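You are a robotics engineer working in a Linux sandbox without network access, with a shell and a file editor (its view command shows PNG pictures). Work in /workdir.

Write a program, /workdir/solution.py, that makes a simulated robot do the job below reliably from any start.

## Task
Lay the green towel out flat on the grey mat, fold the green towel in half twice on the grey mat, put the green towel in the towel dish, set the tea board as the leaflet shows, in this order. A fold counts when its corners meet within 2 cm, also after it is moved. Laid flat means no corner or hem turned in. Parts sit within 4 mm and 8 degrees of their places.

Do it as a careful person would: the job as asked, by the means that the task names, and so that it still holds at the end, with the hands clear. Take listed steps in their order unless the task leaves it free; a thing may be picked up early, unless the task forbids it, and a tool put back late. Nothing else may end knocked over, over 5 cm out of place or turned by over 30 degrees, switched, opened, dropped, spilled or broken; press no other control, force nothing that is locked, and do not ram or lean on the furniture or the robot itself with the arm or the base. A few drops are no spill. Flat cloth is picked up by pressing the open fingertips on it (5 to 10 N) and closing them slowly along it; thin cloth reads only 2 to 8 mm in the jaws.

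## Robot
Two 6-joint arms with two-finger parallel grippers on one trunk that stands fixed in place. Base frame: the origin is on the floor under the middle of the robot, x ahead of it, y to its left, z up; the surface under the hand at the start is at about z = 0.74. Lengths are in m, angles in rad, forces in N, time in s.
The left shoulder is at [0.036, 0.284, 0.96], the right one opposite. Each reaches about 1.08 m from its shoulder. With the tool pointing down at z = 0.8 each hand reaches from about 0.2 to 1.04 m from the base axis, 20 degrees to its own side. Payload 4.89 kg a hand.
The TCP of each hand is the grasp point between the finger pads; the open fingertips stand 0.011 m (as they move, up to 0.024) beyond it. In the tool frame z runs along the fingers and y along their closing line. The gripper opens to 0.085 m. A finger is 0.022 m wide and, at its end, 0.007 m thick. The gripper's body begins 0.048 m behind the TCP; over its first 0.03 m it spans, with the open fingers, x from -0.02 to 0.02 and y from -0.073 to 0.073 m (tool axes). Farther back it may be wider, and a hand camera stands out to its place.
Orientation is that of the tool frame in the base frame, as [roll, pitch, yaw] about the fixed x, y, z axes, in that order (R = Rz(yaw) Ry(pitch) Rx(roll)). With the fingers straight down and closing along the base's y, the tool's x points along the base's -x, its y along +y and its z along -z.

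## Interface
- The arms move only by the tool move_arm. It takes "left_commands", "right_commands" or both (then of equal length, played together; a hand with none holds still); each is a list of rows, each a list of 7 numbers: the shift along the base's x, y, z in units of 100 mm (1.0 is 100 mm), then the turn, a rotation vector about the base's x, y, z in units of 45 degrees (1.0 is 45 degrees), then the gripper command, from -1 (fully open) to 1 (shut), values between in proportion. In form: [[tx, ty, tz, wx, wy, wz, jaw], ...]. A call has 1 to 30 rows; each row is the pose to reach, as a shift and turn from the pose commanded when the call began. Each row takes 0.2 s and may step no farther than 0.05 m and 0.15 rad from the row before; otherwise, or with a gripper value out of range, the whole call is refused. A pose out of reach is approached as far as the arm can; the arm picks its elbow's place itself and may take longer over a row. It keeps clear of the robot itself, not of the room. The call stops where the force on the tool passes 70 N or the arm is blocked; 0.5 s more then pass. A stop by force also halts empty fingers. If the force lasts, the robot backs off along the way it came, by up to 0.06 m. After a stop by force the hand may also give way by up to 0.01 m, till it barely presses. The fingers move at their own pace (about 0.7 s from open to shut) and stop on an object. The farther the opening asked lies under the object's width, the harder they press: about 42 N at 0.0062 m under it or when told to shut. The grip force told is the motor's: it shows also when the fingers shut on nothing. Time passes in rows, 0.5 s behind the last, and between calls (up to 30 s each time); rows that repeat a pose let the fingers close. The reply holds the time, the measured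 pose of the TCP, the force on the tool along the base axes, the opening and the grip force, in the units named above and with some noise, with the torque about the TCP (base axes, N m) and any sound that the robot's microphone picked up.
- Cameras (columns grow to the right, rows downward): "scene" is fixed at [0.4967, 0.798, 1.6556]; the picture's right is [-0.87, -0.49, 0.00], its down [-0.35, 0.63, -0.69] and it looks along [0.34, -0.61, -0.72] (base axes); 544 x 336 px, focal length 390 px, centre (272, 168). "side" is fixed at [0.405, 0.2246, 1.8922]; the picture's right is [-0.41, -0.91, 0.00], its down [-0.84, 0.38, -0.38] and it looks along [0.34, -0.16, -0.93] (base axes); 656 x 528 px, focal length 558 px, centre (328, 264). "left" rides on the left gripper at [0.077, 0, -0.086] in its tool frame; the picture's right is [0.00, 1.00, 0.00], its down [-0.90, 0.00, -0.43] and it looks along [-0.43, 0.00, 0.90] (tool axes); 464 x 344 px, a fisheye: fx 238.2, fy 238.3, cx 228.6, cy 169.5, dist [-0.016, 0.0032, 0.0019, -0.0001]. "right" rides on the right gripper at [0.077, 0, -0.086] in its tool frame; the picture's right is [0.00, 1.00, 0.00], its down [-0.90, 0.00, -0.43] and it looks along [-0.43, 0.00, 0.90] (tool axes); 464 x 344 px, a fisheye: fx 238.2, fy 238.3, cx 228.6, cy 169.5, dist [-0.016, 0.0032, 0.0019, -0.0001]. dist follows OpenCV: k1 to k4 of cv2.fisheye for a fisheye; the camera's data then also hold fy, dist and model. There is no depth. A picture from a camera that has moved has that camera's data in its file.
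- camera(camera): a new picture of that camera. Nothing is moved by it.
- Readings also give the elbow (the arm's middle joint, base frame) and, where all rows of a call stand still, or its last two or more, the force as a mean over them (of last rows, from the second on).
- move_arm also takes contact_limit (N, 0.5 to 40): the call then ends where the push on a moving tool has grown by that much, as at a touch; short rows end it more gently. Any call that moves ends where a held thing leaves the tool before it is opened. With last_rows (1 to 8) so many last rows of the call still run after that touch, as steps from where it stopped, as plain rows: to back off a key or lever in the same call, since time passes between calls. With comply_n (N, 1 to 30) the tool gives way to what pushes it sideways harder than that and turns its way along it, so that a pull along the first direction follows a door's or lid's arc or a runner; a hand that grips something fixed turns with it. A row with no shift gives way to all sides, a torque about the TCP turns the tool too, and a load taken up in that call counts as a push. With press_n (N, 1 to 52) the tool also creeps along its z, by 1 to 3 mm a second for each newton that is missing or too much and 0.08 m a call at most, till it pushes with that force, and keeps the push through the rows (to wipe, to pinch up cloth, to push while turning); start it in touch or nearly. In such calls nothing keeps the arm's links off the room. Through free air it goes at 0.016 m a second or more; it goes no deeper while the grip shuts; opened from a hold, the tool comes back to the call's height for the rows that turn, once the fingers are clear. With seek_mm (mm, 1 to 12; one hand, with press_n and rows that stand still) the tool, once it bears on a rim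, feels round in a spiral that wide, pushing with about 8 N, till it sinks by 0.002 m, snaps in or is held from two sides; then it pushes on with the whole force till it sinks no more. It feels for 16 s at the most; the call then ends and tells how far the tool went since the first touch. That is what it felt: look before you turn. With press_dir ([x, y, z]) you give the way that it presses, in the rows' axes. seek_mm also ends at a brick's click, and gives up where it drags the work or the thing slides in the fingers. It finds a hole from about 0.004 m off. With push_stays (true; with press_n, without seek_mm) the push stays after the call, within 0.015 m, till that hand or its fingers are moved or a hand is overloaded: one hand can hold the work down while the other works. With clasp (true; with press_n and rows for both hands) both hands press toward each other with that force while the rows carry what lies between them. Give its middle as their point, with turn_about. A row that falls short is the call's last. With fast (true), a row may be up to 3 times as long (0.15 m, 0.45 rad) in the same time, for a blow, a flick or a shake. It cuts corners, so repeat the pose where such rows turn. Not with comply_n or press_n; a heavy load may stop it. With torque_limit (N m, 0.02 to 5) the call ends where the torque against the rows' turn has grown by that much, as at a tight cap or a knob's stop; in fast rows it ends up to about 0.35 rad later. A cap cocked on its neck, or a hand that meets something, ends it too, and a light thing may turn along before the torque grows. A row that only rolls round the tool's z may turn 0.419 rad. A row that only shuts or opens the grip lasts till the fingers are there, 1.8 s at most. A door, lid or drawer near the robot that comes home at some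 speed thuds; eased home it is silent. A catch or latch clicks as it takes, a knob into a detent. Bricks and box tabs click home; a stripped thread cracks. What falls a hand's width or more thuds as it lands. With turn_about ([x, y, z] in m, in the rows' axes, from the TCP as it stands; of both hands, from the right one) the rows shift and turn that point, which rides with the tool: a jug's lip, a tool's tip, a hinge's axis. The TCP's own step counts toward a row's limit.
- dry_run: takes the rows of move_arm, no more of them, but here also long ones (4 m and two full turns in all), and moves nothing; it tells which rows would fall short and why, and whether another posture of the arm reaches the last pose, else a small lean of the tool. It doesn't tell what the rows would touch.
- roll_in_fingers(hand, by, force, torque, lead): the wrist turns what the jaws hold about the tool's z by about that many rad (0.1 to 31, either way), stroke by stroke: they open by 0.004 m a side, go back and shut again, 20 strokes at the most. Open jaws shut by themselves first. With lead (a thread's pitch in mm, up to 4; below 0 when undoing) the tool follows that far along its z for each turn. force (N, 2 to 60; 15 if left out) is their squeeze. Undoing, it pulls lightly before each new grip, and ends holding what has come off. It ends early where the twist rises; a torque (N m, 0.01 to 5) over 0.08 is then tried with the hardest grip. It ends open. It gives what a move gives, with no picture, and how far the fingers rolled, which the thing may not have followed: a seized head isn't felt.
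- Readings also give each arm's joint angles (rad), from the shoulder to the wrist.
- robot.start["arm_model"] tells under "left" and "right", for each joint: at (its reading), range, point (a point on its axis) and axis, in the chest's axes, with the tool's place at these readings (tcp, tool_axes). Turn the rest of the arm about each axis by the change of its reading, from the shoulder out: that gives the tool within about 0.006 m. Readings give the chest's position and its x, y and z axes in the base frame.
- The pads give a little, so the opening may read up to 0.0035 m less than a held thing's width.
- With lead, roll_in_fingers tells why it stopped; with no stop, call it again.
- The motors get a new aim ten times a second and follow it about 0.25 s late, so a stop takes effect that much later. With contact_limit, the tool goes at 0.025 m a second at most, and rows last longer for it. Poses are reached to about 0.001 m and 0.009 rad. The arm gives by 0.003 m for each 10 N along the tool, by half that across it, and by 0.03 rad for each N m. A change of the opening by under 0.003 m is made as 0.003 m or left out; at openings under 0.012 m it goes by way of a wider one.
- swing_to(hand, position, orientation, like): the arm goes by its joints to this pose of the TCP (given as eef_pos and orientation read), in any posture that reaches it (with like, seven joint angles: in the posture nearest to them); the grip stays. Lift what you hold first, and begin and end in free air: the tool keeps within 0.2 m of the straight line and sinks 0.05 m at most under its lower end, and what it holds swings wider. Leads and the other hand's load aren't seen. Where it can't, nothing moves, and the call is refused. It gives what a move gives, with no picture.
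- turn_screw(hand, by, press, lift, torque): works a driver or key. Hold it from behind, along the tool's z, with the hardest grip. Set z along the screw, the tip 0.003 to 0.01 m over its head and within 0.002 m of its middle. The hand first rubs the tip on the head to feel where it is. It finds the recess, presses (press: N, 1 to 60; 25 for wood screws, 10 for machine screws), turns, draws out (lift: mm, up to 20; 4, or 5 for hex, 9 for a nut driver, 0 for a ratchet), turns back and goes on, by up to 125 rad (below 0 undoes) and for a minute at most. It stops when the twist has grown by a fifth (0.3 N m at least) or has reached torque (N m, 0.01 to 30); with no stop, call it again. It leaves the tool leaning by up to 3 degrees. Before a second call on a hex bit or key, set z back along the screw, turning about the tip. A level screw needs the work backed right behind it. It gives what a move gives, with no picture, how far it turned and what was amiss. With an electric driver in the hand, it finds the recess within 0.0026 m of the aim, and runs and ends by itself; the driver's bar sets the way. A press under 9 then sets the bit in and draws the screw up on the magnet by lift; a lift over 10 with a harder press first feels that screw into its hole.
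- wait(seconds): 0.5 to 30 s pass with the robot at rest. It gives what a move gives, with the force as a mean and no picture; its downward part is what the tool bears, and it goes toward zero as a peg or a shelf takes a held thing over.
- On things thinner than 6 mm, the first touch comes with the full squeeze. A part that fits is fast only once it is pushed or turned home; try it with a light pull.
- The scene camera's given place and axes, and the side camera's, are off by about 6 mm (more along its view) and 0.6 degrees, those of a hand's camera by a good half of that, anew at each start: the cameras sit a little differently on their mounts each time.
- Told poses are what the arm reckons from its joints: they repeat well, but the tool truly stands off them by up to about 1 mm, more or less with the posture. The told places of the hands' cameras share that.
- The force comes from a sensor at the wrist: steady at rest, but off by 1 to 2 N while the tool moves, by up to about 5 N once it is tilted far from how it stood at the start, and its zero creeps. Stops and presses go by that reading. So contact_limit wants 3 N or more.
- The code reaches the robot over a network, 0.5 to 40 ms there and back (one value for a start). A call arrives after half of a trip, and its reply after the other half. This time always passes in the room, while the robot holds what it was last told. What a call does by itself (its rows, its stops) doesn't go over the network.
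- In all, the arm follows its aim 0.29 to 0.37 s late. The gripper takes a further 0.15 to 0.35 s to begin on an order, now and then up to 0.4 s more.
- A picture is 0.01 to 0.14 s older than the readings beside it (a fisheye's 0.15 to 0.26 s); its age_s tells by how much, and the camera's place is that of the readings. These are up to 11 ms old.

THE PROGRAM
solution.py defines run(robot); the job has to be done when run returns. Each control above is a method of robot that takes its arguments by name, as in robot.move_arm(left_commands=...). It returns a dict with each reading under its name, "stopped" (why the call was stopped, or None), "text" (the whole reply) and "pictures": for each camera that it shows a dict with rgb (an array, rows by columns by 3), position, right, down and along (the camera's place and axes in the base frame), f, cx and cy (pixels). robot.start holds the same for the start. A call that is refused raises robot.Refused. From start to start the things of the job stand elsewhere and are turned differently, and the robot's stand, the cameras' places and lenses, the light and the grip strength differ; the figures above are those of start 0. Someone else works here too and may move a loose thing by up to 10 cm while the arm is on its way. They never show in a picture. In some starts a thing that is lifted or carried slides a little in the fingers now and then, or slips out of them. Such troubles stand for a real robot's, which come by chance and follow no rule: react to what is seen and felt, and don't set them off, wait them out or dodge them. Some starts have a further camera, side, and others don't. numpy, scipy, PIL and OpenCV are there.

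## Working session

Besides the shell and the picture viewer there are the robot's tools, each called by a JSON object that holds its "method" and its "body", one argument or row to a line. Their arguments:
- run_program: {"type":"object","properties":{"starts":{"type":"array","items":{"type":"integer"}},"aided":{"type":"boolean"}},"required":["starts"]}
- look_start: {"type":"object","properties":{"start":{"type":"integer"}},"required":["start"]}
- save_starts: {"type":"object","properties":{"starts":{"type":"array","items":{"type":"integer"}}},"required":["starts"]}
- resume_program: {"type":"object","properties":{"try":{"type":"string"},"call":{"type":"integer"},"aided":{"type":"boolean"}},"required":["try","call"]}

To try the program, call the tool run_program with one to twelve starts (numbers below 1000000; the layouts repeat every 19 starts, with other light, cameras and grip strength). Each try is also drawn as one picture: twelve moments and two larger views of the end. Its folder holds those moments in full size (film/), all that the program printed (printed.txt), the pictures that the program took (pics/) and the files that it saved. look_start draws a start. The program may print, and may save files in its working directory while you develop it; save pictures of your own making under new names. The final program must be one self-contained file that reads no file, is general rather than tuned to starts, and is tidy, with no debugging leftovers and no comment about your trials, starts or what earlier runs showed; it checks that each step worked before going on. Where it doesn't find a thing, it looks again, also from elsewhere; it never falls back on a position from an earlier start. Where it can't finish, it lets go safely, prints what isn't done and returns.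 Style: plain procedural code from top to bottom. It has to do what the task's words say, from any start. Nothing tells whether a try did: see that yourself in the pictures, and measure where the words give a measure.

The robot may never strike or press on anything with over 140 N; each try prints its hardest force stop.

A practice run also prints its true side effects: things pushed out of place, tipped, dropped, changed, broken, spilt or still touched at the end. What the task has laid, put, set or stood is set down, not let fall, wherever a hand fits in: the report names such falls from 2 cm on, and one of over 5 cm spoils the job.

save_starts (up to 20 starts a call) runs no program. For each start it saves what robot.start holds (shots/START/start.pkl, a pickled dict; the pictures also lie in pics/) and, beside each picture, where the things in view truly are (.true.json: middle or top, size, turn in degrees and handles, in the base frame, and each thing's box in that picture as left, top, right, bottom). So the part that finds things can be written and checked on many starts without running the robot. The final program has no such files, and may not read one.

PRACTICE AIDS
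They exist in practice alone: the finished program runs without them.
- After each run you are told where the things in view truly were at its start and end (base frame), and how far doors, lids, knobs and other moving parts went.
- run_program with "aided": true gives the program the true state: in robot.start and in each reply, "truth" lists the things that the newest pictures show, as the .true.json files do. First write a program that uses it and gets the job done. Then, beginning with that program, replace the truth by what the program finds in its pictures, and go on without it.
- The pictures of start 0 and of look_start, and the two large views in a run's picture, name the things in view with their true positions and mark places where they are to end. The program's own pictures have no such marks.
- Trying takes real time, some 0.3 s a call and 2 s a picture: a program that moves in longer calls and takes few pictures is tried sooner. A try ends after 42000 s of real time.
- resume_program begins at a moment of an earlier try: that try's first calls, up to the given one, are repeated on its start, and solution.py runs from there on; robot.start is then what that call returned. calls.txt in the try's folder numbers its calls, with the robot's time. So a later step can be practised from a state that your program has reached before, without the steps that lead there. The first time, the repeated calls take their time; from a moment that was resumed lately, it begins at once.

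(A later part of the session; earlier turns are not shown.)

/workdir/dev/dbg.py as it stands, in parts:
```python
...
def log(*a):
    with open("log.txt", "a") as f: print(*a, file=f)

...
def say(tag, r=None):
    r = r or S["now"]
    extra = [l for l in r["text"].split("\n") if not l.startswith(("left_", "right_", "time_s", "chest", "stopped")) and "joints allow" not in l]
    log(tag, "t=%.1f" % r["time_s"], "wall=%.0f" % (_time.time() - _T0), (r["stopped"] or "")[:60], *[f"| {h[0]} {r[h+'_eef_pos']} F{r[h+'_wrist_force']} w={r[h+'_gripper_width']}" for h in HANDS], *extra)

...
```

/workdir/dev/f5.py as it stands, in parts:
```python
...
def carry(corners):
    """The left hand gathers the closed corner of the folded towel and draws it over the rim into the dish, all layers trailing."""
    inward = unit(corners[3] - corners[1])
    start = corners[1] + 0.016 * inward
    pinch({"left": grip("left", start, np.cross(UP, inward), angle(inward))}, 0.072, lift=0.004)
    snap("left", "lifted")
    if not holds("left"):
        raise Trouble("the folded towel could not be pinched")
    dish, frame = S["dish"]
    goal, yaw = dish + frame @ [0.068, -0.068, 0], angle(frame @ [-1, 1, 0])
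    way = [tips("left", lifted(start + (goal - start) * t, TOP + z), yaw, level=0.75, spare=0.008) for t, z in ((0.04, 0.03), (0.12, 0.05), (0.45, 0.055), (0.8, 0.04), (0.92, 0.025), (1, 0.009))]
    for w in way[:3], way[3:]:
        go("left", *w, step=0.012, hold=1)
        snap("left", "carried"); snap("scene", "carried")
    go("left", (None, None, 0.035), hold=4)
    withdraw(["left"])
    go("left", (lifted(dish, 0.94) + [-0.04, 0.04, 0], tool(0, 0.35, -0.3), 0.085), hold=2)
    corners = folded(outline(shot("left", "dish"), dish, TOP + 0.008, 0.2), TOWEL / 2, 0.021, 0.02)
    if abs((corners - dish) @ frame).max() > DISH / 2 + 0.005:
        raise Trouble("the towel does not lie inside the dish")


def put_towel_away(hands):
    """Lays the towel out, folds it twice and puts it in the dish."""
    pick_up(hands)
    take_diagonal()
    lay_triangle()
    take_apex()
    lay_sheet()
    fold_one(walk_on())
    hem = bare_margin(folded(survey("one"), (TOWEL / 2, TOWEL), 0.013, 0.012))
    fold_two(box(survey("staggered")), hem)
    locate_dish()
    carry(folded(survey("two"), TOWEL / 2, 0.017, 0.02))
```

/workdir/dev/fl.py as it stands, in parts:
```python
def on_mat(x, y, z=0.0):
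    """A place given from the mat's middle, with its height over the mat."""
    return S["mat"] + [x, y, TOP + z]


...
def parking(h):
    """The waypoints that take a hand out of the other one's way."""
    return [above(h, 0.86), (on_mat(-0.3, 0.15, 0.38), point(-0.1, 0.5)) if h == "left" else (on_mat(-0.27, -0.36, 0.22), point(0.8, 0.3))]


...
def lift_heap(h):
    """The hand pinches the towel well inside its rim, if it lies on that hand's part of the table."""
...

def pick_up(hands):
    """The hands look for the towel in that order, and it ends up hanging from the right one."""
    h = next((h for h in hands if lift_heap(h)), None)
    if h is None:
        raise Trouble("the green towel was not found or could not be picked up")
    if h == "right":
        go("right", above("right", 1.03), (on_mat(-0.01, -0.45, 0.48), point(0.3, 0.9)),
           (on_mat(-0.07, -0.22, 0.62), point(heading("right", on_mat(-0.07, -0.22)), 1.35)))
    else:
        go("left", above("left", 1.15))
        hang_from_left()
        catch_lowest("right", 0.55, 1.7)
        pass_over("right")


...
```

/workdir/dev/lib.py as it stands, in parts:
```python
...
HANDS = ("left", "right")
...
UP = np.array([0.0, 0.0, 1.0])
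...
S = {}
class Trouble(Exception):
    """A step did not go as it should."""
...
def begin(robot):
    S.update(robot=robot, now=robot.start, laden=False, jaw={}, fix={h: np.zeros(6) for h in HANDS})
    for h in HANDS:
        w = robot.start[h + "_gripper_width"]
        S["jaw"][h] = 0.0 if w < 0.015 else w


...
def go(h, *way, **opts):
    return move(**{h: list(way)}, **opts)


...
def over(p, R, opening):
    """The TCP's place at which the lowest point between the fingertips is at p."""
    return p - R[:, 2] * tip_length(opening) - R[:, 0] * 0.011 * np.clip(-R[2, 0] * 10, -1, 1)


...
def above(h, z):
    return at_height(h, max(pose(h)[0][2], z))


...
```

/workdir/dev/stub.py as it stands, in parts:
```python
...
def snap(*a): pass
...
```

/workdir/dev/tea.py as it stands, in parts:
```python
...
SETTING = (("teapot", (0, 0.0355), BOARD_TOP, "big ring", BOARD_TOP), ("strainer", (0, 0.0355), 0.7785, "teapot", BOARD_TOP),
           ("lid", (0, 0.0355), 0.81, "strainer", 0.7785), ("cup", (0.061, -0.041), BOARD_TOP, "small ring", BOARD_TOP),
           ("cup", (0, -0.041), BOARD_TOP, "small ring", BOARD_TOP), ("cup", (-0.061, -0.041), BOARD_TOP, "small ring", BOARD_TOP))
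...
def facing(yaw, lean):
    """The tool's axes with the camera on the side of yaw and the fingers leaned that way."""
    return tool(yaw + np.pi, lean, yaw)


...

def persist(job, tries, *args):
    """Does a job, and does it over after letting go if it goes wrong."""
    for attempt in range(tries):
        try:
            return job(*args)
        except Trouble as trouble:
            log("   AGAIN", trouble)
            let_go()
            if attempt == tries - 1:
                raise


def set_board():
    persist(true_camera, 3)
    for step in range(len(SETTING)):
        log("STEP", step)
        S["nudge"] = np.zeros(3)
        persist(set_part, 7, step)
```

```bash
cd /workdir && cat > dev/main.py <<'EOF'


def persist(job, recover, tries, *args):
    """Does a job; whenever it goes wrong, the hands are made free and it is done over."""
    for attempt in range(1, tries + 1):
        try:
            return job(*args)
        except Trouble as trouble:
            log("TROUBLE", trouble); say("trouble")
            print(f"{job.__name__}, attempt {attempt}: {trouble}")
            recover()
    raise Trouble(f"{job.__name__} failed {tries} times")


def run(robot):
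    begin(robot)
    undone = ["laying out, folding and putting away the towel", "setting the tea board"]
    try:
        persist(locate_mat, lambda: None, 2)
        persist(put_towel_away, put_down, 6)
        undone.pop(0)
        set_board()
        undone.pop(0)
    except Trouble as trouble:
        log("GAVE UP", trouble)
        print("Stopped:", trouble)
    snap("right", "end"); say("end")
    print("Not done: " + "; ".join(undone) if undone else "The towel lies folded in its dish and the tea board is set.")
EOF
python3 - <<'EOF'
import re
s=open('/workdir/dev/tea.py').read()
a=s.index('def persist(job, tries'); 
s=s[:a]+'''def set_board():
    """Sets the tea things on the board one by one, with the right hand."""
    go("left", *parking("left"))
    persist(true_camera, let_go, 3)
    for step in range(len(SETTING)):
        log("STEP", step)
        S["nudge"] = np.zeros(3)
        persist(set_part, let_go, 7, step)
    go("right", above("right", 0.95), (on_mat(-0.06, -0.4, 0.24), facing(np.pi, 0.05), 0.085), hold=2)
'''
open('/workdir/dev/tea.py','w').write(s)
s=open('/workdir/dev/f5.py').read()
s=s.replace('''def put_towel_away(hands):
    """Lays the towel out, folds it twice and puts it in the dish."""
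    pick_up(hands)
''','''def put_towel_away():
    """Lays the towel out, folds it twice and puts it in the dish."""
    pick_up()
''')
s=s.replace('''        snap("left", "carried"); snap("scene", "carried")''','''        snap("left", "carried")''')
open('/workdir/dev/f5.py','w').write(s)
s=open('/workdir/dev/fl.py').read()
s=s.replace('''def pick_up(hands):
    """The hands look for the towel in that order, and it ends up hanging from the right one."""
    h = next((h for h in hands if lift_heap(h)), None)
    if h is None:
        raise Trouble("the green towel was not found or could not be picked up")
''','''def pick_up():
    """The hands look for the towel in turn, the left one first once it has been handled. It ends up hanging from the right one."""
    h = next((h for h in (HANDS if S["handled"] else HANDS[::-1]) if lift_heap(h)), None)
    if h is None:
        raise Trouble("the green towel was not found or could not be picked up")
    S["handled"] = True
''')
open('/workdir/dev/fl.py','w').write(s)
s=open('/workdir/dev/lib.py').read()
s=s.replace('laden=False, jaw','laden=False, handled=False, jaw')
open('/workdir/dev/lib.py','w').write(s)
EOF
cat > all.sh <<'EOF'
#!/bin/bash
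cd /workdir; ./mk.sh dev/tsee.py dev/fl.py dev/f5.py dev/tea.py dev/main.py "$@"
EOF
chmod +x all.sh; ./all.sh; cat dev/fake.py dev/stub.py; cat dev/sm.py; cat lg.sh tl.sh rv.sh
```

```text
"""Kinematic stand-in for the robot: runs solution.py offline to catch errors in paths."""
import sys, pickle, json, glob, os, numpy as np
from scipy.spatial.transform import Rotation as Rot
def segd(a,b,c,d):
    t=np.linspace(0,1,9)[:,None]; return np.linalg.norm((a+(b-a)*t)[:,None]-(c+(d-c)*t)[None],axis=-1).min()
class Fake:
    class Refused(Exception): pass
    def __init__(s, i, g, t0=None):
        s.start = pickle.load(open(f'/workdir/shots/{i}/start.pkl','rb')); s.g=g
        th={}
        for f in glob.glob(f'/workdir/shots/{i}/pics/*.true.json'):
            for t in json.load(open(f))['things']: th[(t['name'],str(t.get('centre',t.get('top'))))]=t
        s.start['truth']=list(th.values()); s.now=dict(s.start); s.held=None; s.gap=(9,); s.spare={'left':(9,),'right':(9,)}; s.n=0
    def caps(s,h,p,R):
        k=s.g['links'](h,p,R); b=np.array([.06,.42 if h=='left' else -.42,.96]); m=k['end']+k['across']*.134
        s.spare[h]=min(s.spare[h],(round(k['spare'],3),s.n))
        o=k['across']*.138
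        return [(b+o,k['elbow']+o,.06),(k['elbow']+o,k['elbow'],.06),(k['elbow'],k['end'],.05),(k['end'],m,.05),(m,k['wrist'],.05),(k['wrist'],p-.06*R[:,2],.045),(p-.06*R[:,2],p,.012),(p-.055*R[:,2]-.05*R[:,1],p-.055*R[:,2]+.05*R[:,1],.018),(p-.09*R[:,2],p-.09*R[:,2]+.08*R[:,0],.022)]
    def move_arm(s, **k):
        n=dict(s.now); s.n+=1; P={}
        N=len(k.get('left_commands') or k.get('right_commands'))
        for h in ('left','right'):
            rows=k.get(h+'_commands'); p0=np.array(n[h+'_eef_pos']); R0=Rot.from_euler('xyz',n[h+'_orientation'])
            P[h]=[(p0,R0.as_matrix())]*N
            if rows:
                a=np.array([[0]*7]+rows,float); f=3 if k.get('fast') else 1
                assert len(rows)<=30 and np.linalg.norm(np.diff(a[:,:3],axis=0),axis=1).max()<=0.5*f
                P[h]=[(p0+r[:3]*.1,(Rot.from_rotvec(r[3:6]*np.pi/4)*R0).as_matrix()) for r in a[1:]]
                n[h+'_eef_pos']=P[h][-1][0].round(4).tolist()
                n[h+'_orientation']=Rot.from_matrix(P[h][-1][1]).as_euler('xyz').tolist()
                n[h+'_gripper_width']=max(0.0015,(1-a[-1,6])*.0425); n['time_s']=s.now['time_s']+.2*len(rows)+.5
                if a[-1,6]>.9 and s.now[h+'_gripper_width']>0.01: s.held=h
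        for l,r in zip(P['left'],P['right']):
            A,B=s.caps('left',*l),s.caps('right',*r)
            s.gap=min(s.gap,min((round(segd(a[0],a[1],b[0],b[1])-a[2]-b[2]+0.02*(i>=5 and j>=3),3),s.n,i,j) for i,a in enumerate(A) for j,b in enumerate(B)))
        if s.gap[0]<0.03 and s.gap[1]==s.n:
            import traceback; key=tuple(f.name for f in traceback.extract_stack()[3:-2])[:3]
            if key not in s.__dict__.setdefault('told',set()): s.told.add(key); print('   gap',float(s.gap[0]),s.gap[1:],key,np.round(l[0],3),np.round(r[0],3))
        if s.gap[0]<0.03: s.gap=(9,)
        if s.held:
            p=np.array(n[s.held+'_eef_pos'])
            for t in n['truth']:
                if t['name']=='green towel': t['own_corners']=(np.array([[0,0,-(.41 if p[2]>1.35 else .16)],[.05,0,-.15],[0,.05,-.1],[0,0,0]])+p).tolist()
        s.now=n; return n
    def camera(s, camera): return s.now
    def wait(s, seconds): return s.now
if __name__=='__main__':
    os.makedirs('/tmp/fake',exist_ok=True); os.chdir('/tmp/fake')
    for i in map(int,sys.argv[1:]):
        if os.path.exists('log.txt'): os.remove('log.txt')
        g={}; exec(compile(open('/workdir/solution.py').read(),'solution.py','exec'),g); r=Fake(i,g); g['_fake']=r
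        if os.path.exists('/workdir/dev/stub.py'): exec(open('/workdir/dev/stub.py').read(),g)
        try: g['run'](r); print(i,'ok',round(r.now['time_s']),'gap',[float(x) for x in r.gap],'spare',{h:[float(x) for x in v] for h,v in r.spare.items()})
        except Exception as e:
            import traceback; print(i,repr(e),[f.line[:70] for f in traceback.extract_tb(e.__traceback__)[1:4]]); print(open('log.txt').read().split('\n')[-2][:300])
import json as _j, glob as _g
_st={"k":0}
_my=truth("grey mat",_fake.start)[0]["top"][1]
def shot(cam,name=""): _st["name"]=name; return name
def snap(*a): pass
def find_mat(p,c): return V(.81,_my,0),0.0
def find_dish(p,c): return V(.885,_my-.343,0),0.0
def find_board(p,c): return V(.67,.113 if which() in (1,4) else _my-.315,0),1.6
def calibrate(p,m,y): return np.zeros(6),m,y
def towel_mask(pic,c,half,z):
    t=truth("green towel",_fake.start)[0]["centre"] if not _st.get("again") else _st["again"]; X,Y=np.meshgrid(*[np.arange(-half,half,.001)]*2)
    return np.hypot(X+c[0]-t[0],Y+c[1]-t[1])<.07
def hanging_tip(pics,top):
    _st["k"]+=1
    return top-[0,0,(.3 if top[1]<_my-.2 and top[0]>.72 else .33 if _st["k"]<4 and _st.get("twice") else .42)]
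_st["twice"]=True
def outline(pic, c, *a, **k):
    x,y=.77,_my-.01; way=1
    if pic=="dish" and not _st.get("again"):
        _st["again"]=[(.885,_my-.343),(.7,_my),(.85,_my+.1)][which()%3]; _st["w"]=-1; return None
    if pic=="triangle":
        A=V(0.60,_my-0.2); P=[A,A+0.3*flat(1.36-.78)[:2],A+.424*flat(1.36)[:2]]
    elif pic=="walk":
        _st["w"]=_st.get("w",-1)+1; n=_st["w"]; y=S["lane"]; a=min(.938,.82+.05*((n+1)//2)); b=min(.9385,.821+.05*(n//2))
        P=[V(.62,y-.158),V(a,y-.158),V(b,y+.158),V(.62,y+.158)]
    else:
        x0,x1,y0,y1={"dish":(.806,.964,_my-.422,_my-.264),"over":(.55,.81,y-.158,y+.158),"flat":(x-.158,x+.158,y-.158,y+.158),"one":(.607,.771,S["lane"]-.158,S["lane"]+.158),"two":(.615,.778,S["edge"]+.01,S["edge"]+.172)}[pic.replace("staggered","one")]
        P=[V(x0,y0),V(x1,y0),V(x1,y1),V(x0,y1)]
    n=len(P)
    return np.concatenate([np.linspace(P[i],P[(i+1)%n],int(np.linalg.norm(P[i]-P[(i+1)%n])*1000),endpoint=False) for i in range(n)])
def squeezes(h): return False
def width(h): return max(0.003,S["now"][h+"_gripper_width"])
_T=Trouble
class Trouble(Exception):
    def __init__(s,*a):
        import traceback; print(a,[f.line[:60] for f in traceback.extract_stack()[2:-2]]); print(open('log.txt').read().split('\n')[-2][:300])
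def hem_lines(*a):
    _st["h"]=_st.get("h",0)+1; return 0.0,0.01*(_st["h"]>1),0.0
"""sm.py RUN : one line a stage for each start"""
import sys,glob,re,ast,numpy as np
for d in sorted(glob.glob(f'/workdir/runs/{sys.argv[1]}_start*'),key=lambda d:int(d.split('start')[1])):
    out=[]; n=0
    for l in open(d+'/log.txt'):
        m=re.match(r'\s+towel (\w+) open (\S+) own (\[.*\]\]) top (\S+)',l)
        if m:
            o=np.array(ast.literal_eval(m[3])); D=np.sort(np.linalg.norm(o[:,None]-o,axis=-1)[np.triu_indices(4,1)])
            if m[1]=='walk': n+=1; last=m[2]; first=m[2] if n==1 else first
            if m[1]=='one': out.append('one %d'%(D[1]*1000))
            if m[1] in ('two','dish','carried','hung','final'): out.append('%s %d'%(m[1],D[-1]*1000))
        if l.startswith('FLAT'): out.append('walks %d open %s %s'%(n,last,l[5:].strip().replace('0.','.')))
        if l.startswith('TROUBLE'): out.append(l.strip()[:70]+'\n   '); n=0
        if l.startswith('FOLDED'): out.append(re.sub(r'0\.0?|\[|\]|blunt ','',l[7:l.rindex('[')]).strip())
        if l.startswith('RESULT') and n: out.append(re.sub(r"[{}' ]|0\.00","",l[8:].strip()))
    print(d.split('start')[1],'|'.join(out))
#!/bin/bash
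# lg.sh run "starts" pattern : compact log lines
for s in $2; do echo "== $s"; grep -E "$3" /workdir/runs/$1_start$s/log.txt | sed -E 's/F\[[^]]*\]//g; s/ wall=[0-9]+//; s/([0-9]\.[0-9]{3})[0-9]+(,|\])/\1\2/g; s/  +/ /g; s/0\./\./g' | cut -c1-${4:-170}; done
#!/bin/bash
# tl.sh RUN START [regex]: the tea log in short
grep -vE "towel|^mat|^calib|^board|^dish" runs/$1_start$2/log.txt | sed -E 's/wall=[0-9]+//; s/\| l \[[^|]*//; s/ +/ /g' | grep -E "${3:-.}" | cut -c1-${4:-150}
#!/bin/bash
# rv.sh START names... : log and pictures of the newest try of that start
cd /workdir; s=$1; shift; R=$(ls -d runs/*_start$s | tail -1); echo $R; grep -v "flicker\|dishlook\|^dish\|^start" $R/log.txt | sed 's/open [0-9.]* own//; s/towel //; s/0\.\([0-9]\)/.\1/g; s/, /,/g' | cut -c1-200; rm -f v/a.png; python3 dev/cv.py $(basename $R | cut -c1-3) $s "$@"
```

```bash
cd /workdir && timeout 500 python3 dev/fake.py 0 1 7 6 2>&1 | cut -c1-260 | tail -30
```

```text
('the towel is not where it was laid',) ['return job(*args)', 'carry(folded(survey("two"), TOWEL / 2, 0.017, 0.02))', 'corners = folded(outline(shot("left", "dish"), dish, TOP + 0']
RESULT {'l': 0.003}
put_towel_away, attempt 1: the towel is not where it was laid
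0 TypeError("string indices must be integers, not 'str'") ['set_board()', 'persist(true_camera, let_go, 3)', 'return job(*args)']
FOLDED [0.158 0.158] blunt 0.000 [0.885 0.027 0.   ]
('the towel is not where it was laid',) ['return job(*args)', 'carry(folded(survey("two"), TOWEL / 2, 0.017, 0.02))', 'corners = folded(outline(shot("left", "dish"), dish, TOP + 0']
RESULT {'l': 0.003}
put_towel_away, attempt 1: the towel is not where it was laid
1 TypeError("string indices must be integers, not 'str'") ['set_board()', 'persist(true_camera, let_go, 3)', 'return job(*args)']
FOLDED [0.158 0.158] blunt 0.000 [0.885 0.027 0.   ]
   gap 0.008 (179, 0, 7) ('put_towel_away', 'carry', 'go') [0.957 0.055 0.776] [0.54  0.11  0.961]
   gap 0.009 (181, 0, 7) ('put_towel_away', 'carry', 'withdraw') [0.957 0.055 0.806] [0.54  0.11  0.961]
('the towel is not where it was laid',) ['return job(*args)', 'carry(folded(survey("two"), TOWEL / 2, 0.017, 0.02))', 'corners = folded(outline(shot("left", "dish"), dish, TOP + 0']
RESULT {'l': 0.003}
put_towel_away, attempt 1: the towel is not where it was laid
7 TypeError("string indices must be integers, not 'str'") ['set_board()', 'persist(true_camera, let_go, 3)', 'return job(*args)']
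FOLDED [0.158 0.158] blunt 0.000 [0.885 0.127 0.   ]
('the towel is not where it was laid',) ['return job(*args)', 'carry(folded(survey("two"), TOWEL / 2, 0.017, 0.02))', 'corners = folded(outline(shot("left", "dish"), dish, TOP + 0']
RESULT {'l': 0.003}
put_towel_away, attempt 1: the towel is not where it was laid
6 TypeError("string indices must be integers, not 'str'") ['set_board()', 'persist(true_camera, let_go, 3)', 'return job(*args)']
FOLDED [0.158 0.158] blunt 0.000 [ 0.885 -0.073  0.   ]
```

```bash
cd /workdir && sed -i 's/(on_mat(-0.27, -0.36, 0.22), point(0.8, 0.3))/(on_mat(-0.27, -0.42, 0.22), point(0.7, 0.3))/' dev/fl.py && ./all.sh && timeout 550 python3 dev/fake.py 0 1 7 6 9 16 2>&1 | grep -E "gap|INFEAS|reach" | cut -c1-200 | tail -30
```

```text
(no output)
```

{"method": "run_program", "body": {
  "starts": [76,77,78,79,80,81,82,83,85,86,88,92],
  "aided": true
}}

```text
start 76: the program ran to its end; ended at 2183 s after 1059 calls; force stops 0; side effects: none; picture: runs/075_start76/film.png
truly, at the start (base frame, m): green towel middle [0.973, -0.197, 0.758], its own corners [[0.983, -0.15, 0.741], [1.053, -0.249, 0.766], [0.984, -0.303, 0.741], [0.864, -0.089, 0.741]], 32% lying open; grey mat top [0.81, 0.37, 0.741], turned -90.0 degrees; towel dish top [0.885, 0.027, 0.744], turned -90.0 degrees; tea board middle [0.643, 0.024, 0.75], turned 92.0 degrees; clay teapot middle [0.761, -0.162, 0.766], turned -94.0 degrees; tea strainer middle [0.716, -0.289, 0.759], turned -172.0 degrees; teapot lid middle [0.779, -0.257, 0.756], turned -94.0 degrees; tasting cup middle [0.653, -0.111, 0.757], turned 87.0 degrees; tasting cup middle [0.642, -0.185, 0.757], turned -84.0 degrees; tasting cup middle [0.64, -0.26, 0.757],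 turned -64.0 degrees; leaflet middle [0.57, -0.447, 0.873], turned 0.0 degrees; brown sugar jar middle [0.605, -0.605, 0.807], turned 0.0 degrees; towel dish middle [0.885, 0.027, 0.75], turned -90.0 degrees
truly, at the end (base frame, m): green towel middle [0.675, 0.337, 0.744], its own corners [[0.741, 0.207, 0.745], [0.762, 0.177, 0.742], [0.77, 0.489, 0.745], [0.741, 0.469, 0.745]], 54% lying open; grey mat top [0.81, 0.37, 0.741], turned -90.0 degrees; towel dish top [0.885, 0.027, 0.744], turned -90.0 degrees; tea board middle [0.643, 0.024, 0.75], turned 92.0 degrees; clay teapot middle [0.761, -0.162, 0.766], turned -94.0 degrees; tea strainer middle [0.716, -0.289, 0.759], turned -172.0 degrees; teapot lid middle [0.779, -0.257, 0.756], turned -94.0 degrees; tasting cup middle [0.653, -0.111, 0.757], turned 87.0 degrees; tasting cup middle [0.642, -0.185, 0.757], turned -84.0 degrees; tasting cup middle [0.64, -0.26, 0.757], turned -64.0 degrees; towel dish middle [0.885, 0.027, 0.75], turned -90.0 degrees; leaflet middle [0.57, -0.447, 0.873], turned 0.0 degrees
put_towel_away, attempt 1: the lower layer's hem could not be bared
put_towel_away, attempt 2: the towel does not lie flat on the mat
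put_towel_away, attempt 3: the lower layer's hem could not be bared
put_towel_away, attempt 4: the lower layer's hem could not be bared
put_towel_away, attempt 5: the lower layer's hem could not be bared
put_towel_away, attempt 6: the lower layer's hem could not be bared
Stopped: put_towel_away failed 6 times
Not done: laying out, folding and putting away the towel; setting the tea board

start 77: the program ran to its end; ended at 73 s after 36 calls; force stops 1, the hardest at 113 N; side effects: none; picture: runs/075_start77/film.png
truly, at the start (base frame, m): green towel middle [0.935, -0.208, 0.76], its own corners [[0.974, -0.142, 0.741], [1.008, -0.274, 0.741], [0.902, -0.201, 0.791], [0.902, -0.084, 0.741]], 28% lying open; grey mat top [0.81, 0.37, 0.741], turned -90.0 degrees; towel dish top [0.885, 0.027, 0.744], turned -90.0 degrees; tea board middle [0.672, 0.113, 0.751], turned 94.0 degrees; clay teapot middle [0.734, -0.1, 0.766], turned -88.0 degrees; tea strainer middle [0.711, -0.262, 0.759], turned -79.0 degrees; teapot lid middle [0.781, -0.258, 0.756], turned -95.0 degrees; tasting cup middle [0.64, -0.066, 0.757], turned 58.0 degrees; tasting cup middle [0.653, -0.192, 0.757], turned -93.0 degrees; tasting cup middle [0.624, -0.267, 0.757], turned 140.0 degrees; leaflet middle [0.57, -0.446, 0.873], turned 0.0 degrees; brown sugar jar middle [0.605, -0.605, 0.807], turned 0.0 degrees; towel dish middle [0.885, 0.027, 0.75], turned -90.0 degrees
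truly, at the end (base frame, m): green towel middle [0.85, -0.145, 0.763], its own corners [[0.93, -0.141, 0.741], [0.922, -0.217, 0.741], [0.741, -0.128, 0.754], [0.772, -0.1, 0.746]], 26% lying open; grey mat top [0.81, 0.37, 0.741], turned -90.0 degrees; towel dish top [0.885, 0.027, 0.744], turned -90.0 degrees; tea board middle [0.672, 0.113, 0.751], turned 94.0 degrees; clay teapot middle [0.734, -0.1, 0.766], turned -88.0 degrees; tea strainer middle [0.711, -0.262, 0.759], turned -79.0 degrees; teapot lid middle [0.781, -0.258, 0.756], turned -95.0 degrees; tasting cup middle [0.64, -0.066, 0.757], turned 58.0 degrees; tasting cup middle [0.653, -0.192, 0.757], turned -93.0 degrees; tasting cup middle [0.624, -0.267, 0.757], turned 140.0 degrees
put_towel_away, attempt 1: the towel fell
Stopped: stopped in row 10 (left hand): the force on the tool passed its limit at 113 N (the readings are from after the stop) (hand on the other arm); the commanded pose is now the measured one
Not done: laying out, folding and putting away the towel; setting the tea board

start 78: the program ran to its end; ended at 662 s after 316 calls; force stops 0; side effects: none; picture: runs/075_start78/film.png
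truly, at the start (base frame, m): green towel middle [0.919, -0.218, 0.76], its own corners [[0.963, -0.148, 0.741], [0.989, -0.276, 0.741], [0.889, -0.207, 0.781], [0.885, -0.114, 0.741]], 26% lying open; grey mat top [0.81, 0.37, 0.741], turned -90.0 degrees; towel dish top [0.885, 0.027, 0.744], turned -90.0 degrees; tea board middle [0.671, 0.03, 0.75], turned -100.0 degrees; clay teapot middle [0.712, -0.158, 0.766], turned -95.0 degrees; tea strainer middle [0.71, -0.261, 0.759], turned -91.0 degrees; teapot lid middle [0.784, -0.267, 0.756], turned -69.0 degrees; tasting cup middle [0.636, -0.12, 0.757], turned -82.0 degrees; tasting cup middle [0.63, -0.193, 0.757], turned 175.0 degrees; tasting cup middle [0.616, -0.28, 0.757], turned -101.0 degrees; leaflet middle [0.57, -0.447, 0.873], turned 0.0 degrees; brown sugar jar middle [0.605, -0.605, 0.807], turned 0.0 degrees; syrup stand middle [0.77, -0.65, 0.764], turned 0.0 degrees; pump collar middle [0.495, -0.63, 0.755], turned 0.0 degrees
truly, at the end (base frame, m): green towel middle [0.893, 0.025, 0.749], its own corners [[0.823, 0.107, 0.745], [0.82, 0.089, 0.751], [0.819, 0.102, 0.747], [0.819, 0.104, 0.746]], 26% lying open; grey mat top [0.81, 0.37, 0.741], turned -90.0 degrees; towel dish top [0.885, 0.027, 0.744], turned -90.0 degrees; tea board middle [0.671, 0.03, 0.75], turned -100.0 degrees; clay teapot middle [0.706, 0.023, 0.782], turned -99.0 degrees; tea strainer middle [0.705, 0.023, 0.797], turned -93.0 degrees; teapot lid middle [0.704, 0.023, 0.826], turned -69.0 degrees; tasting cup middle [0.639, 0.098, 0.773], turned -82.0 degrees; tasting cup middle [0.629, 0.035, 0.773], turned 173.0 degrees; tasting cup middle [0.617, -0.024, 0.773], turned -102.0 degrees; towel dish middle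 [0.885, 0.027, 0.75], turned -90.0 degrees; leaflet middle [1.15, -0.012, 0.873], turned -86.0 degrees
The towel lies folded in its dish and the tea board is set.

start 79: the program ran to its end; ended at 607 s after 295 calls; force stops 0; side effects: none; picture: runs/075_start79/film.png
truly, at the start (base frame, m): green towel middle [0.945, -0.203, 0.764], its own corners [[0.981, -0.145, 0.762], [1.006, -0.266, 0.741], [0.917, -0.206, 0.796], [0.934, -0.113, 0.741]], 25% lying open; grey mat top [0.81, 0.37, 0.741], turned -90.0 degrees; towel dish top [0.885, 0.027, 0.744], turned -90.0 degrees; tea board middle [0.668, 0.039, 0.75], turned -86.0 degrees; clay teapot middle [0.71, -0.15, 0.766], turned -102.0 degrees; tea strainer middle [0.72, -0.275, 0.759], turned 125.0 degrees; teapot lid middle [0.804, -0.28, 0.756], turned -96.0 degrees; tasting cup middle [0.625, -0.101, 0.757], turned -92.0 degrees; tasting cup middle [0.619, -0.171, 0.757], turned -87.0 degrees; tasting cup middle [0.635, -0.269, 0.757], turned -79.0 degrees; leaflet middle [0.57, -0.447, 0.873], turned 0.0 degrees; brown sugar jar middle [0.605, -0.605, 0.807], turned 0.0 degrees
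truly, at the end (base frame, m): green towel middle [0.889, 0.028, 0.75], its own corners [[0.82, 0.103, 0.752], [0.815, 0.101, 0.748], [0.817, 0.114, 0.748], [0.825, 0.11, 0.745]], 26% lying open; grey mat top [0.81, 0.37, 0.741], turned -90.0 degrees; towel dish top [0.885, 0.027, 0.744], turned -90.0 degrees; tea board middle [0.668, 0.039, 0.75], turned -86.0 degrees; clay teapot middle [0.705, 0.04, 0.782], turned -86.0 degrees; tea strainer middle [0.705, 0.043, 0.797], turned 129.0 degrees; teapot lid middle [0.705, 0.043, 0.826], turned -96.0 degrees; tasting cup middle [0.623, 0.099, 0.773], turned -92.0 degrees; tasting cup middle [0.628, 0.037, 0.773], turned -88.0 degrees; tasting cup middle [0.632, -0.025, 0.773], turned -65.0 degrees; towel dish middle [0.885, 0.027, 0.75], turned -90.0 degrees; leaflet middle [1.149, -0.102, 0.873], turned -88.0 degrees
The towel lies folded in its dish and the tea board is set.

start 80: the program ran to its end; ended at 1371 s after 684 calls; force stops 0; side effects: none; picture: runs/075_start80/film.png
truly, at the start (base frame, m): green towel middle [0.939, -0.208, 0.761], its own corners [[0.978, -0.146, 0.741], [1.016, -0.274, 0.741], [0.872, -0.194, 0.767], [0.874, -0.117, 0.741]], 26% lying open; grey mat top [0.81, 0.37, 0.741], turned -90.0 degrees; towel dish top [0.885, 0.027, 0.744], turned -90.0 degrees; tea board middle [0.676, 0.118, 0.751], turned -179.0 degrees; clay teapot middle [0.705, -0.164, 0.766], turned -89.0 degrees; tea strainer middle [0.696, -0.267, 0.759], turned -53.0 degrees; teapot lid middle [0.778, -0.276, 0.756], turned -174.0 degrees; tasting cup middle [0.666, -0.066, 0.757], turned -114.0 degrees; tasting cup middle [0.618, -0.192, 0.757], turned -73.0 degrees;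 tasting cup middle [0.617, -0.295, 0.757], turned -126.0 degrees; leaflet middle [0.57, -0.447, 0.873], turned 0.0 degrees; brown sugar jar middle [0.605, -0.605, 0.807], turned 0.0 degrees; syrup stand middle [0.77, -0.65, 0.764], turned 0.0 degrees; red staff t-shirt middle [0.787, 0.693, 0.786], its own corners (two of the hem, then the upper outer ends) [[0.829, 0.792, 0.742], [0.811, 0.76, 0.741], [0.747, 0.79, 0.77], [0.761, 0.79, 0.744]], the middle of its top edge [0.765, 0.635, 0.818], 12% lying open; honey jar middle [0.935, -0.605, 0.807], turned 0.0 degrees; towel dish middle [0.885, 0.027, 0.75], turned -90.0 degrees
truly, at the end (base frame, m): green towel middle [0.894, 0.03, 0.749], its own corners [[0.828, 0.112, 0.755], [0.837, 0.118, 0.745], [0.825, 0.114, 0.747], [0.824, 0.106, 0.749]], 25% lying open; grey mat top [0.81, 0.37, 0.741], turned -90.0 degrees; towel dish top [0.885, 0.027, 0.744], turned -90.0 degrees; tea board middle [0.676, 0.118, 0.751], turned -179.0 degrees; clay teapot middle [0.677, 0.08, 0.782], turned -179.0 degrees; tea strainer middle [0.678, 0.08, 0.798], turned -48.0 degrees; teapot lid middle [0.679, 0.08, 0.826], turned -174.0 degrees; tasting cup middle [0.737, 0.161, 0.774], turned -114.0 degrees; tasting cup middle [0.675, 0.16, 0.774], turned -58.0 degrees; tasting cup middle [0.617, -0.295, 0.757], turned -126.0 degrees; towel dish middle [0.885, 0.027, 0.75], turned -90.0 degrees
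put_towel_away, attempt 1: the towel's middle line could not be pinched
put_towel_away, attempt 2: the towel does not lie flat on the mat
set_part, attempt 1: the small ring is not where it should be
set_part, attempt 2: the small ring is not where it should be
set_part, attempt 3: the small ring is not where it should be
set_part, attempt 4: the small ring is not where it should be
set_part, attempt 5: the small ring is not where it should be
set_part, attempt 6: the small ring is not where it should be
set_part, attempt 7: the small ring is not where it should be
Stopped: set_part failed 7 times
Not done: setting the tea board

start 81: the program ran to its end; ended at 677 s after 316 calls; force stops 0; side effects: none; picture: runs/075_start81/film.png
truly, at the start (base frame, m): green towel middle [0.935, -0.214, 0.759], its own corners [[0.974, -0.144, 0.741], [0.998, -0.277, 0.741], [0.902, -0.192, 0.776], [0.895, -0.11, 0.741]], 26% lying open; grey mat top [0.81, 0.37, 0.741], turned -90.0 degrees; towel dish top [0.885, 0.027, 0.744], turned -90.0 degrees; tea board middle [0.676, 0.031, 0.75], turned -82.0 degrees; clay teapot middle [0.726, -0.144, 0.766], turned 94.0 degrees; tea strainer middle [0.732, -0.299, 0.759], turned 3.0 degrees; teapot lid middle [0.779, -0.237, 0.756], turned -95.0 degrees; tasting cup middle [0.651, -0.119, 0.757], turned -86.0 degrees; tasting cup middle [0.622, -0.186, 0.757], turned -79.0 degrees; tasting cup middle [0.648, -0.269, 0.757], turned -10.0 degrees; leaflet middle [0.57, -0.447, 0.873], turned 0.0 degrees
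truly, at the end (base frame, m): green towel middle [0.898, 0.027, 0.75], its own corners [[0.833, 0.097, 0.753], [0.827, 0.101, 0.747], [0.839, 0.125, 0.763], [0.835, 0.107, 0.752]], 27% lying open; grey mat top [0.81, 0.37, 0.741], turned -90.0 degrees; towel dish top [0.885, 0.027, 0.744], turned -90.0 degrees; tea board middle [0.676, 0.031, 0.75], turned -82.0 degrees; clay teapot middle [0.711, 0.037, 0.782], turned -82.0 degrees; tea strainer middle [0.71, 0.038, 0.797], turned 6.0 degrees; teapot lid middle [0.709, 0.038, 0.826], turned -94.0 degrees; tasting cup middle [0.623, 0.086, 0.773], turned -85.0 degrees; tasting cup middle [0.622, -0.186, 0.757], turned -79.0 degrees; tasting cup middle [0.648, -0.269, 0.757], turned -10.0 degrees; towel dish middle [0.885, 0.027, 0.75], turned -90.0 degrees
set_part, attempt 1: the cup does not sit in its place
set_part, attempt 2: the small ring is not where it should be
set_part, attempt 3: the small ring is not where it should be
set_part, attempt 4: the small ring is not where it should be
set_part, attempt 5: the small ring is not where it should be
set_part, attempt 6: the small ring is not where it should be
set_part, attempt 7: the small ring is not where it should be
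Stopped: set_part failed 7 times
Not done: setting the tea board

start 82: the program ran to its end; ended at 640 s after 306 calls; force stops 0; side effects: none; picture: runs/075_start82/film.png
truly, at the start (base frame, m): green towel middle [0.919, -0.318, 0.76], its own corners [[0.963, -0.247, 0.741], [0.989, -0.376, 0.741], [0.889, -0.307, 0.781], [0.885, -0.214, 0.741]], 26% lying open; grey mat top [0.81, 0.27, 0.741], turned -90.0 degrees; towel dish top [0.885, -0.073, 0.744], turned -90.0 degrees; tea board middle [0.666, -0.048, 0.75], turned -106.0 degrees; clay teapot middle [0.742, -0.265, 0.766], turned -26.0 degrees; tea strainer middle [0.716, -0.382, 0.759], turned -162.0 degrees; teapot lid middle [0.785, -0.356, 0.756], turned -94.0 degrees; tasting cup middle [0.634, -0.205, 0.757], turned -9.0 degrees; tasting cup middle [0.625, -0.331, 0.757], turned -89.0 degrees; tasting cup middle [0.627, -0.394, 0.757], turned -4.0 degrees; leaflet middle [0.57, -0.546, 0.873], turned 0.0 degrees; brown sugar jar middle [0.605, -0.705, 0.807], turned 0.0 degrees
truly, at the end (base frame, m): green towel middle [0.893, -0.069, 0.749], its own corners [[0.824, 0.011, 0.749], [0.832, 0.012, 0.753], [0.833, 0.018, 0.747], [0.825, 0.014, 0.746]], 26% lying open; grey mat top [0.81, 0.27, 0.741], turned -90.0 degrees; towel dish top [0.885, -0.073, 0.744], turned -90.0 degrees; tea board middle [0.666, -0.048, 0.75], turned -106.0 degrees; clay teapot middle [0.701, -0.058, 0.782], turned -106.0 degrees; tea strainer middle [0.703, -0.056, 0.797], turned -168.0 degrees; teapot lid middle [0.703, -0.056, 0.826], turned -94.0 degrees; tasting cup middle [0.643, 0.024, 0.773], turned -9.0 degrees; tasting cup middle [0.626, -0.036, 0.773], turned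 -89.0 degrees; tasting cup middle [0.609, -0.096, 0.773], turned 2.0 degrees; towel dish middle [0.885, -0.073, 0.75], turned -90.0 degrees; leaflet middle [1.158, -0.094, 0.873], turned -103.0 degrees
The towel lies folded in its dish and the tea board is set.

start 83: the program ran to its end; ended at 1969 s after 965 calls; force stops 0; side effects: tea cloth is still touched; picture: runs/075_start83/film.png
truly, at the start (base frame, m): green towel middle [0.939, -0.115, 0.761], its own corners [[0.97, -0.043, 0.741], [1.022, -0.169, 0.741], [0.902, -0.136, 0.789], [0.889, -0.007, 0.741]], 31% lying open; grey mat top [0.81, 0.47, 0.741], turned -90.0 degrees; towel dish top [0.885, 0.127, 0.744], turned -90.0 degrees; tea board middle [0.656, 0.155, 0.75], turned -98.0 degrees; clay teapot middle [0.738, -0.051, 0.766], turned -70.0 degrees; tea strainer middle [0.709, -0.165, 0.759], turned -95.0 degrees; teapot lid middle [0.771, -0.174, 0.756], turned -93.0 degrees; tasting cup middle [0.645, 0.01, 0.757], turned -102.0 degrees; tasting cup middle [0.617, -0.105, 0.757], turned 25.0 degrees; tasting cup middle [0.64, -0.188, 0.757], turned 108.0 degrees; leaflet middle [0.57, -0.347, 0.873], turned 0.0 degrees
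truly, at the end (base frame, m): green towel middle [0.67, 0.403, 0.792], its own corners [[0.741, 0.491, 0.747], [0.767, 0.394, 0.771], [0.747, 0.359, 0.755], [0.71, 0.499, 0.742]], 21% lying open; grey mat top [0.81, 0.47, 0.741], turned -90.0 degrees; towel dish top [0.885, 0.127, 0.744], turned -90.0 degrees; tea board middle [0.656, 0.155, 0.75], turned -98.0 degrees; clay teapot middle [0.738, -0.051, 0.766], turned -70.0 degrees; tea strainer middle [0.709, -0.165, 0.759], turned -95.0 degrees; teapot lid middle [0.771, -0.174, 0.756], turned -93.0 degrees; tasting cup middle [0.645, 0.01, 0.757], turned -102.0 degrees; tasting cup middle [0.617, -0.105, 0.757], turned 25.0 degrees; tasting cup middle [0.64, -0.188, 0.757], turned 108.0 degrees; towel dish middle [0.885, 0.127, 0.75], turned -90.0 degrees; red staff t-shirt middle [0.787, 0.793, 0.785], its own corners (two of the hem, then the upper outer ends) [[0.829, 0.892, 0.742], [0.811, 0.86, 0.741], [0.747, 0.89, 0.77], [0.761, 0.89, 0.744]], the middle of its top edge [0.765, 0.733, 0.817], 12% lying open
put_towel_away, attempt 1: the lower layer's hem could not be bared
put_towel_away, attempt 2: the corners of the folded towel do not meet
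put_towel_away, attempt 3: the towel does not lie flat on the mat
put_towel_away, attempt 4: the lower layer's hem could not be bared
put_towel_away, attempt 5: the corners of the folded towel do not meet
put_towel_away, attempt 6: an arm fell short
Stopped: an arm fell short
Not done: laying out, folding and putting away the towel; setting the tea board

start 85: the program ran to its end; ended at 231 s after 132 calls; force stops 0; side effects: tea cloth on the floor; picture: runs/075_start85/film.png
truly, at the start (base frame, m): green towel middle [0.942, -0.167, 0.76], its own corners [[0.982, -0.095, 0.741], [1.015, -0.229, 0.741], [0.896, -0.156, 0.774], [0.918, -0.053, 0.741]], 31% lying open; grey mat top [0.81, 0.42, 0.741], turned -90.0 degrees; towel dish top [0.885, 0.077, 0.744], turned -90.0 degrees; tea board middle [0.673, 0.078, 0.75], turned -86.0 degrees; clay teapot middle [0.71, -0.089, 0.766], turned -94.0 degrees; tea strainer middle [0.78, -0.117, 0.759], turned -93.0 degrees; teapot lid middle [0.772, -0.206, 0.756], turned -91.0 degrees; tasting cup middle [0.613, -0.057, 0.757], turned -89.0 degrees; tasting cup middle [0.621, -0.156, 0.757], turned -79.0 degrees; tasting cup middle [0.632, -0.249, 0.757], turned -26.0 degrees; leaflet middle [0.57, -0.397, 0.873], turned 0.0 degrees; brown sugar jar middle [0.605, -0.555, 0.807], turned 0.0 degrees; syrup stand middle [0.77, -0.6, 0.764], turned 0.0 degrees; pump collar middle [0.495, -0.58, 0.755], turned 0.0 degrees; honey jar middle [0.935, -0.555, 0.807], turned 0.0 degrees
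truly, at the end (base frame, m): green towel middle [0.576, 0.511, 0.015], its own corners [[0.475, 0.487, 0.001], [0.612, 0.647, 0.001], [0.627, 0.416, 0.001], [0.573, 0.617, 0.011]], 29% lying open; grey mat top [0.81, 0.42, 0.741], turned -90.0 degrees; towel dish top [0.885, 0.077, 0.744], turned -90.0 degrees; tea board middle [0.673, 0.078, 0.75], turned -86.0 degrees; clay teapot middle [0.71, -0.089, 0.766], turned -94.0 degrees; tea strainer middle [0.78, -0.117, 0.759], turned -93.0 degrees; teapot lid middle [0.772, -0.206, 0.756], turned -91.0 degrees; tasting cup middle [0.613, -0.057, 0.757], turned -89.0 degrees; tasting cup middle [0.621, -0.156, 0.757], turned -79.0 degrees; tasting cup middle [0.632, -0.249, 0.757], turned -26.0 degrees; towel dish middle [0.885, 0.077, 0.75], turned -90.0 degrees; leaflet middle [0.57, -0.397, 0.873], turned 0.0 degrees
put_towel_away, attempt 1: the green towel does not lie on the mat
put_towel_away, attempt 2: the green towel was not found or could not be picked up
put_towel_away, attempt 3: the green towel was not found or could not be picked up
put_towel_away, attempt 4: the green towel was not found or could not be picked up
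put_towel_away, attempt 5: the green towel was not found or could not be picked up
put_towel_away, attempt 6: the green towel was not found or could not be picked up
Stopped: put_towel_away failed 6 times
Not done: laying out, folding and putting away the towel; setting the tea board

start 86: the program ran to its end; ended at 598 s after 292 calls; force stops 0; side effects: none; picture: runs/075_start86/film.png
truly, at the start (base frame, m): green towel middle [0.951, -0.22, 0.761], its own corners [[0.994, -0.16, 0.757], [1.011, -0.279, 0.741], [0.875, -0.205, 0.746], [0.92, -0.127, 0.741]], 22% lying open; grey mat top [0.81, 0.37, 0.741], turned -90.0 degrees; towel dish top [0.885, 0.027, 0.744], turned -90.0 degrees; tea board middle [0.676, 0.023, 0.75], turned -94.0 degrees; clay teapot middle [0.729, -0.165, 0.766], turned -84.0 degrees; tea strainer middle [0.711, -0.275, 0.759], turned -11.0 degrees; teapot lid middle [0.777, -0.262, 0.756], turned 84.0 degrees; tasting cup middle [0.642, -0.123, 0.757], turned -104.0 degrees; tasting cup middle [0.603, -0.197, 0.757], turned 97.0 degrees; tasting cup middle [0.634, -0.263, 0.757], turned -91.0 degrees; leaflet middle [0.57, -0.447, 0.873], turned 0.0 degrees; brown sugar jar middle [0.605, -0.605, 0.807], turned 0.0 degrees; towel dish middle [0.885, 0.027, 0.75], turned -90.0 degrees; pump collar middle [0.495, -0.63, 0.755], turned 0.0 degrees; syrup stand middle [0.77, -0.65, 0.764], turned 0.0 degrees; honey jar middle [0.935, -0.605, 0.807], turned 0.0 degrees
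truly, at the end (base frame, m): green towel middle [0.888, 0.032, 0.749], its own corners [[0.824, 0.117, 0.745], [0.817, 0.1, 0.751], [0.816, 0.112, 0.747], [0.817, 0.114, 0.745]], 26% lying open; grey mat top [0.81, 0.37, 0.741], turned -90.0 degrees; towel dish top [0.885, 0.027, 0.744], turned -90.0 degrees; tea board middle [0.676, 0.023, 0.75], turned -94.0 degrees; clay teapot middle [0.713, 0.02, 0.782], turned -95.0 degrees; tea strainer middle [0.715, 0.021, 0.797], turned 25.0 degrees; teapot lid middle [0.716, 0.021, 0.826], turned 86.0 degrees; tasting cup middle [0.639, 0.087, 0.773], turned -105.0 degrees; tasting cup middle [0.635, 0.027, 0.773], turned 97.0 degrees; tasting cup middle [0.631, -0.034, 0.773], turned -86.0 degrees; towel dish middle [0.885, 0.027, 0.75], turned -90.0 degrees
The towel lies folded in its dish and the tea board is set.

start 88: the program ran to its end; ended at 332 s after 164 calls; force stops 0; side effects: tea cloth is still touched; picture: runs/075_start88/film.png
truly, at the start (base frame, m): green towel middle [0.932, -0.106, 0.761], its own corners [[0.981, -0.043, 0.741], [1.011, -0.173, 0.743], [0.91, -0.126, 0.792], [0.903, 0.003, 0.742]], 30% lying open; grey mat top [0.81, 0.47, 0.741], turned -90.0 degrees; towel dish top [0.885, 0.127, 0.744], turned -90.0 degrees; tea board middle [0.666, 0.113, 0.75], turned -93.0 degrees; clay teapot middle [0.733, -0.051, 0.766], turned -96.0 degrees; tea strainer middle [0.716, -0.174, 0.759], turned 15.0 degrees; teapot lid middle [0.794, -0.188, 0.756], turned -88.0 degrees; tasting cup middle [0.625, -0.02, 0.757], turned 85.0 degrees; tasting cup middle [0.649, -0.096, 0.757], turned -89.0 degrees; tasting cup middle [0.629, -0.174, 0.757], turned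 -87.0 degrees; leaflet middle [0.57, -0.347, 0.873], turned 0.0 degrees; towel dish middle [0.885, 0.127, 0.75], turned -90.0 degrees; brown sugar jar middle [0.605, -0.505, 0.807], turned 0.0 degrees; pump collar middle [0.495, -0.53, 0.755], turned 0.0 degrees
truly, at the end (base frame, m): green towel middle [0.7, 0.383, 0.801], its own corners [[0.794, 0.356, 0.756], [0.752, 0.456, 0.752], [0.76, 0.446, 0.742], [0.794, 0.359, 0.746]], 16% lying open; grey mat top [0.81, 0.47, 0.741], turned -90.0 degrees; towel dish top [0.885, 0.127, 0.744], turned -90.0 degrees; tea board middle [0.666, 0.113, 0.75], turned -93.0 degrees; clay teapot middle [0.733, -0.051, 0.766], turned -96.0 degrees; tea strainer middle [0.716, -0.174, 0.759], turned 15.0 degrees; teapot lid middle [0.794, -0.188, 0.756], turned -88.0 degrees; tasting cup middle [0.625, -0.02, 0.757], turned 85.0 degrees; tasting cup middle [0.649, -0.096, 0.757], turned -89.0 degrees; tasting cup middle [0.629, -0.174, 0.757], turned -87.0 degrees; towel dish middle [0.885, 0.127, 0.75], turned -90.0 degrees; red staff t-shirt middle [0.787, 0.793, 0.786], its own corners (two of the hem, then the upper outer ends) [[0.829, 0.892, 0.742], [0.811, 0.86, 0.741], [0.747, 0.89, 0.77], [0.761, 0.89, 0.744]], the middle of its top edge [0.765, 0.735, 0.818], 12% lying open
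put_towel_away, attempt 1: an arm fell short
Stopped: an arm fell short
Not done: laying out, folding and putting away the towel; setting the tea board

start 92: the program ran to its end; ended at 1499 s after 755 calls; force stops 0; side effects: none; picture: runs/075_start92/film.png
truly, at the start (base frame, m): green towel middle [0.944, -0.288, 0.76], its own corners [[0.99, -0.205, 0.741], [1.004, -0.342, 0.744], [0.908, -0.29, 0.789], [0.9, -0.186, 0.741]], 29% lying open; grey mat top [0.81, 0.32, 0.741], turned -90.0 degrees; towel dish top [0.885, -0.023, 0.744], turned -90.0 degrees; tea board middle [0.688, 0.002, 0.75], turned -93.0 degrees; clay teapot middle [0.716, -0.183, 0.766], turned -94.0 degrees; tea strainer middle [0.699, -0.319, 0.759], turned -74.0 degrees; teapot lid middle [0.81, -0.329, 0.756], turned -80.0 degrees; tasting cup middle [0.637, -0.153, 0.757], turned -106.0 degrees; tasting cup middle [0.618, -0.231, 0.757], turned 135.0 degrees; tasting cup middle [0.626, -0.334, 0.757], turned -95.0 degrees; leaflet middle [0.57, -0.496, 0.873], turned 0.0 degrees; brown sugar jar middle [0.605, -0.655, 0.807], turned 0.0 degrees
truly, at the end (base frame, m): green towel middle [0.701, 0.287, 0.744], its own corners [[0.769, 0.449, 0.75], [0.789, 0.139, 0.747], [0.753, 0.12, 0.747], [0.773, 0.436, 0.742]], 52% lying open; grey mat top [0.81, 0.32, 0.741], turned -90.0 degrees; towel dish top [0.885, -0.023, 0.744], turned -90.0 degrees; tea board middle [0.688, 0.002, 0.75], turned -93.0 degrees; clay teapot middle [0.716, -0.183, 0.766], turned -94.0 degrees; tea strainer middle [0.699, -0.319, 0.759], turned -74.0 degrees; teapot lid middle [0.81, -0.329, 0.756], turned -80.0 degrees; tasting cup middle [0.637, -0.153, 0.757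], turned -106.0 degrees; tasting cup middle [0.618, -0.231, 0.757], turned 135.0 degrees; tasting cup middle [0.626, -0.334, 0.757], turned -95.0 degrees; towel dish middle [0.885, -0.023, 0.75], turned -90.0 degrees; leaflet middle [0.57, -0.496, 0.873], turned 0.0 degrees
put_towel_away, attempt 1: the corners of the folded towel do not meet
put_towel_away, attempt 2: the corners of the folded towel do not meet
put_towel_away, attempt 3: the corners of the folded towel do not meet
put_towel_away, attempt 4: the towel does not lie flat on the mat
put_towel_away, attempt 5: the towel did not come down spread out
put_towel_away, attempt 6: the corners of the folded towel do not meet
Stopped: put_towel_away failed 6 times
Not done: laying out, folding and putting away the towel; setting the tea board
```

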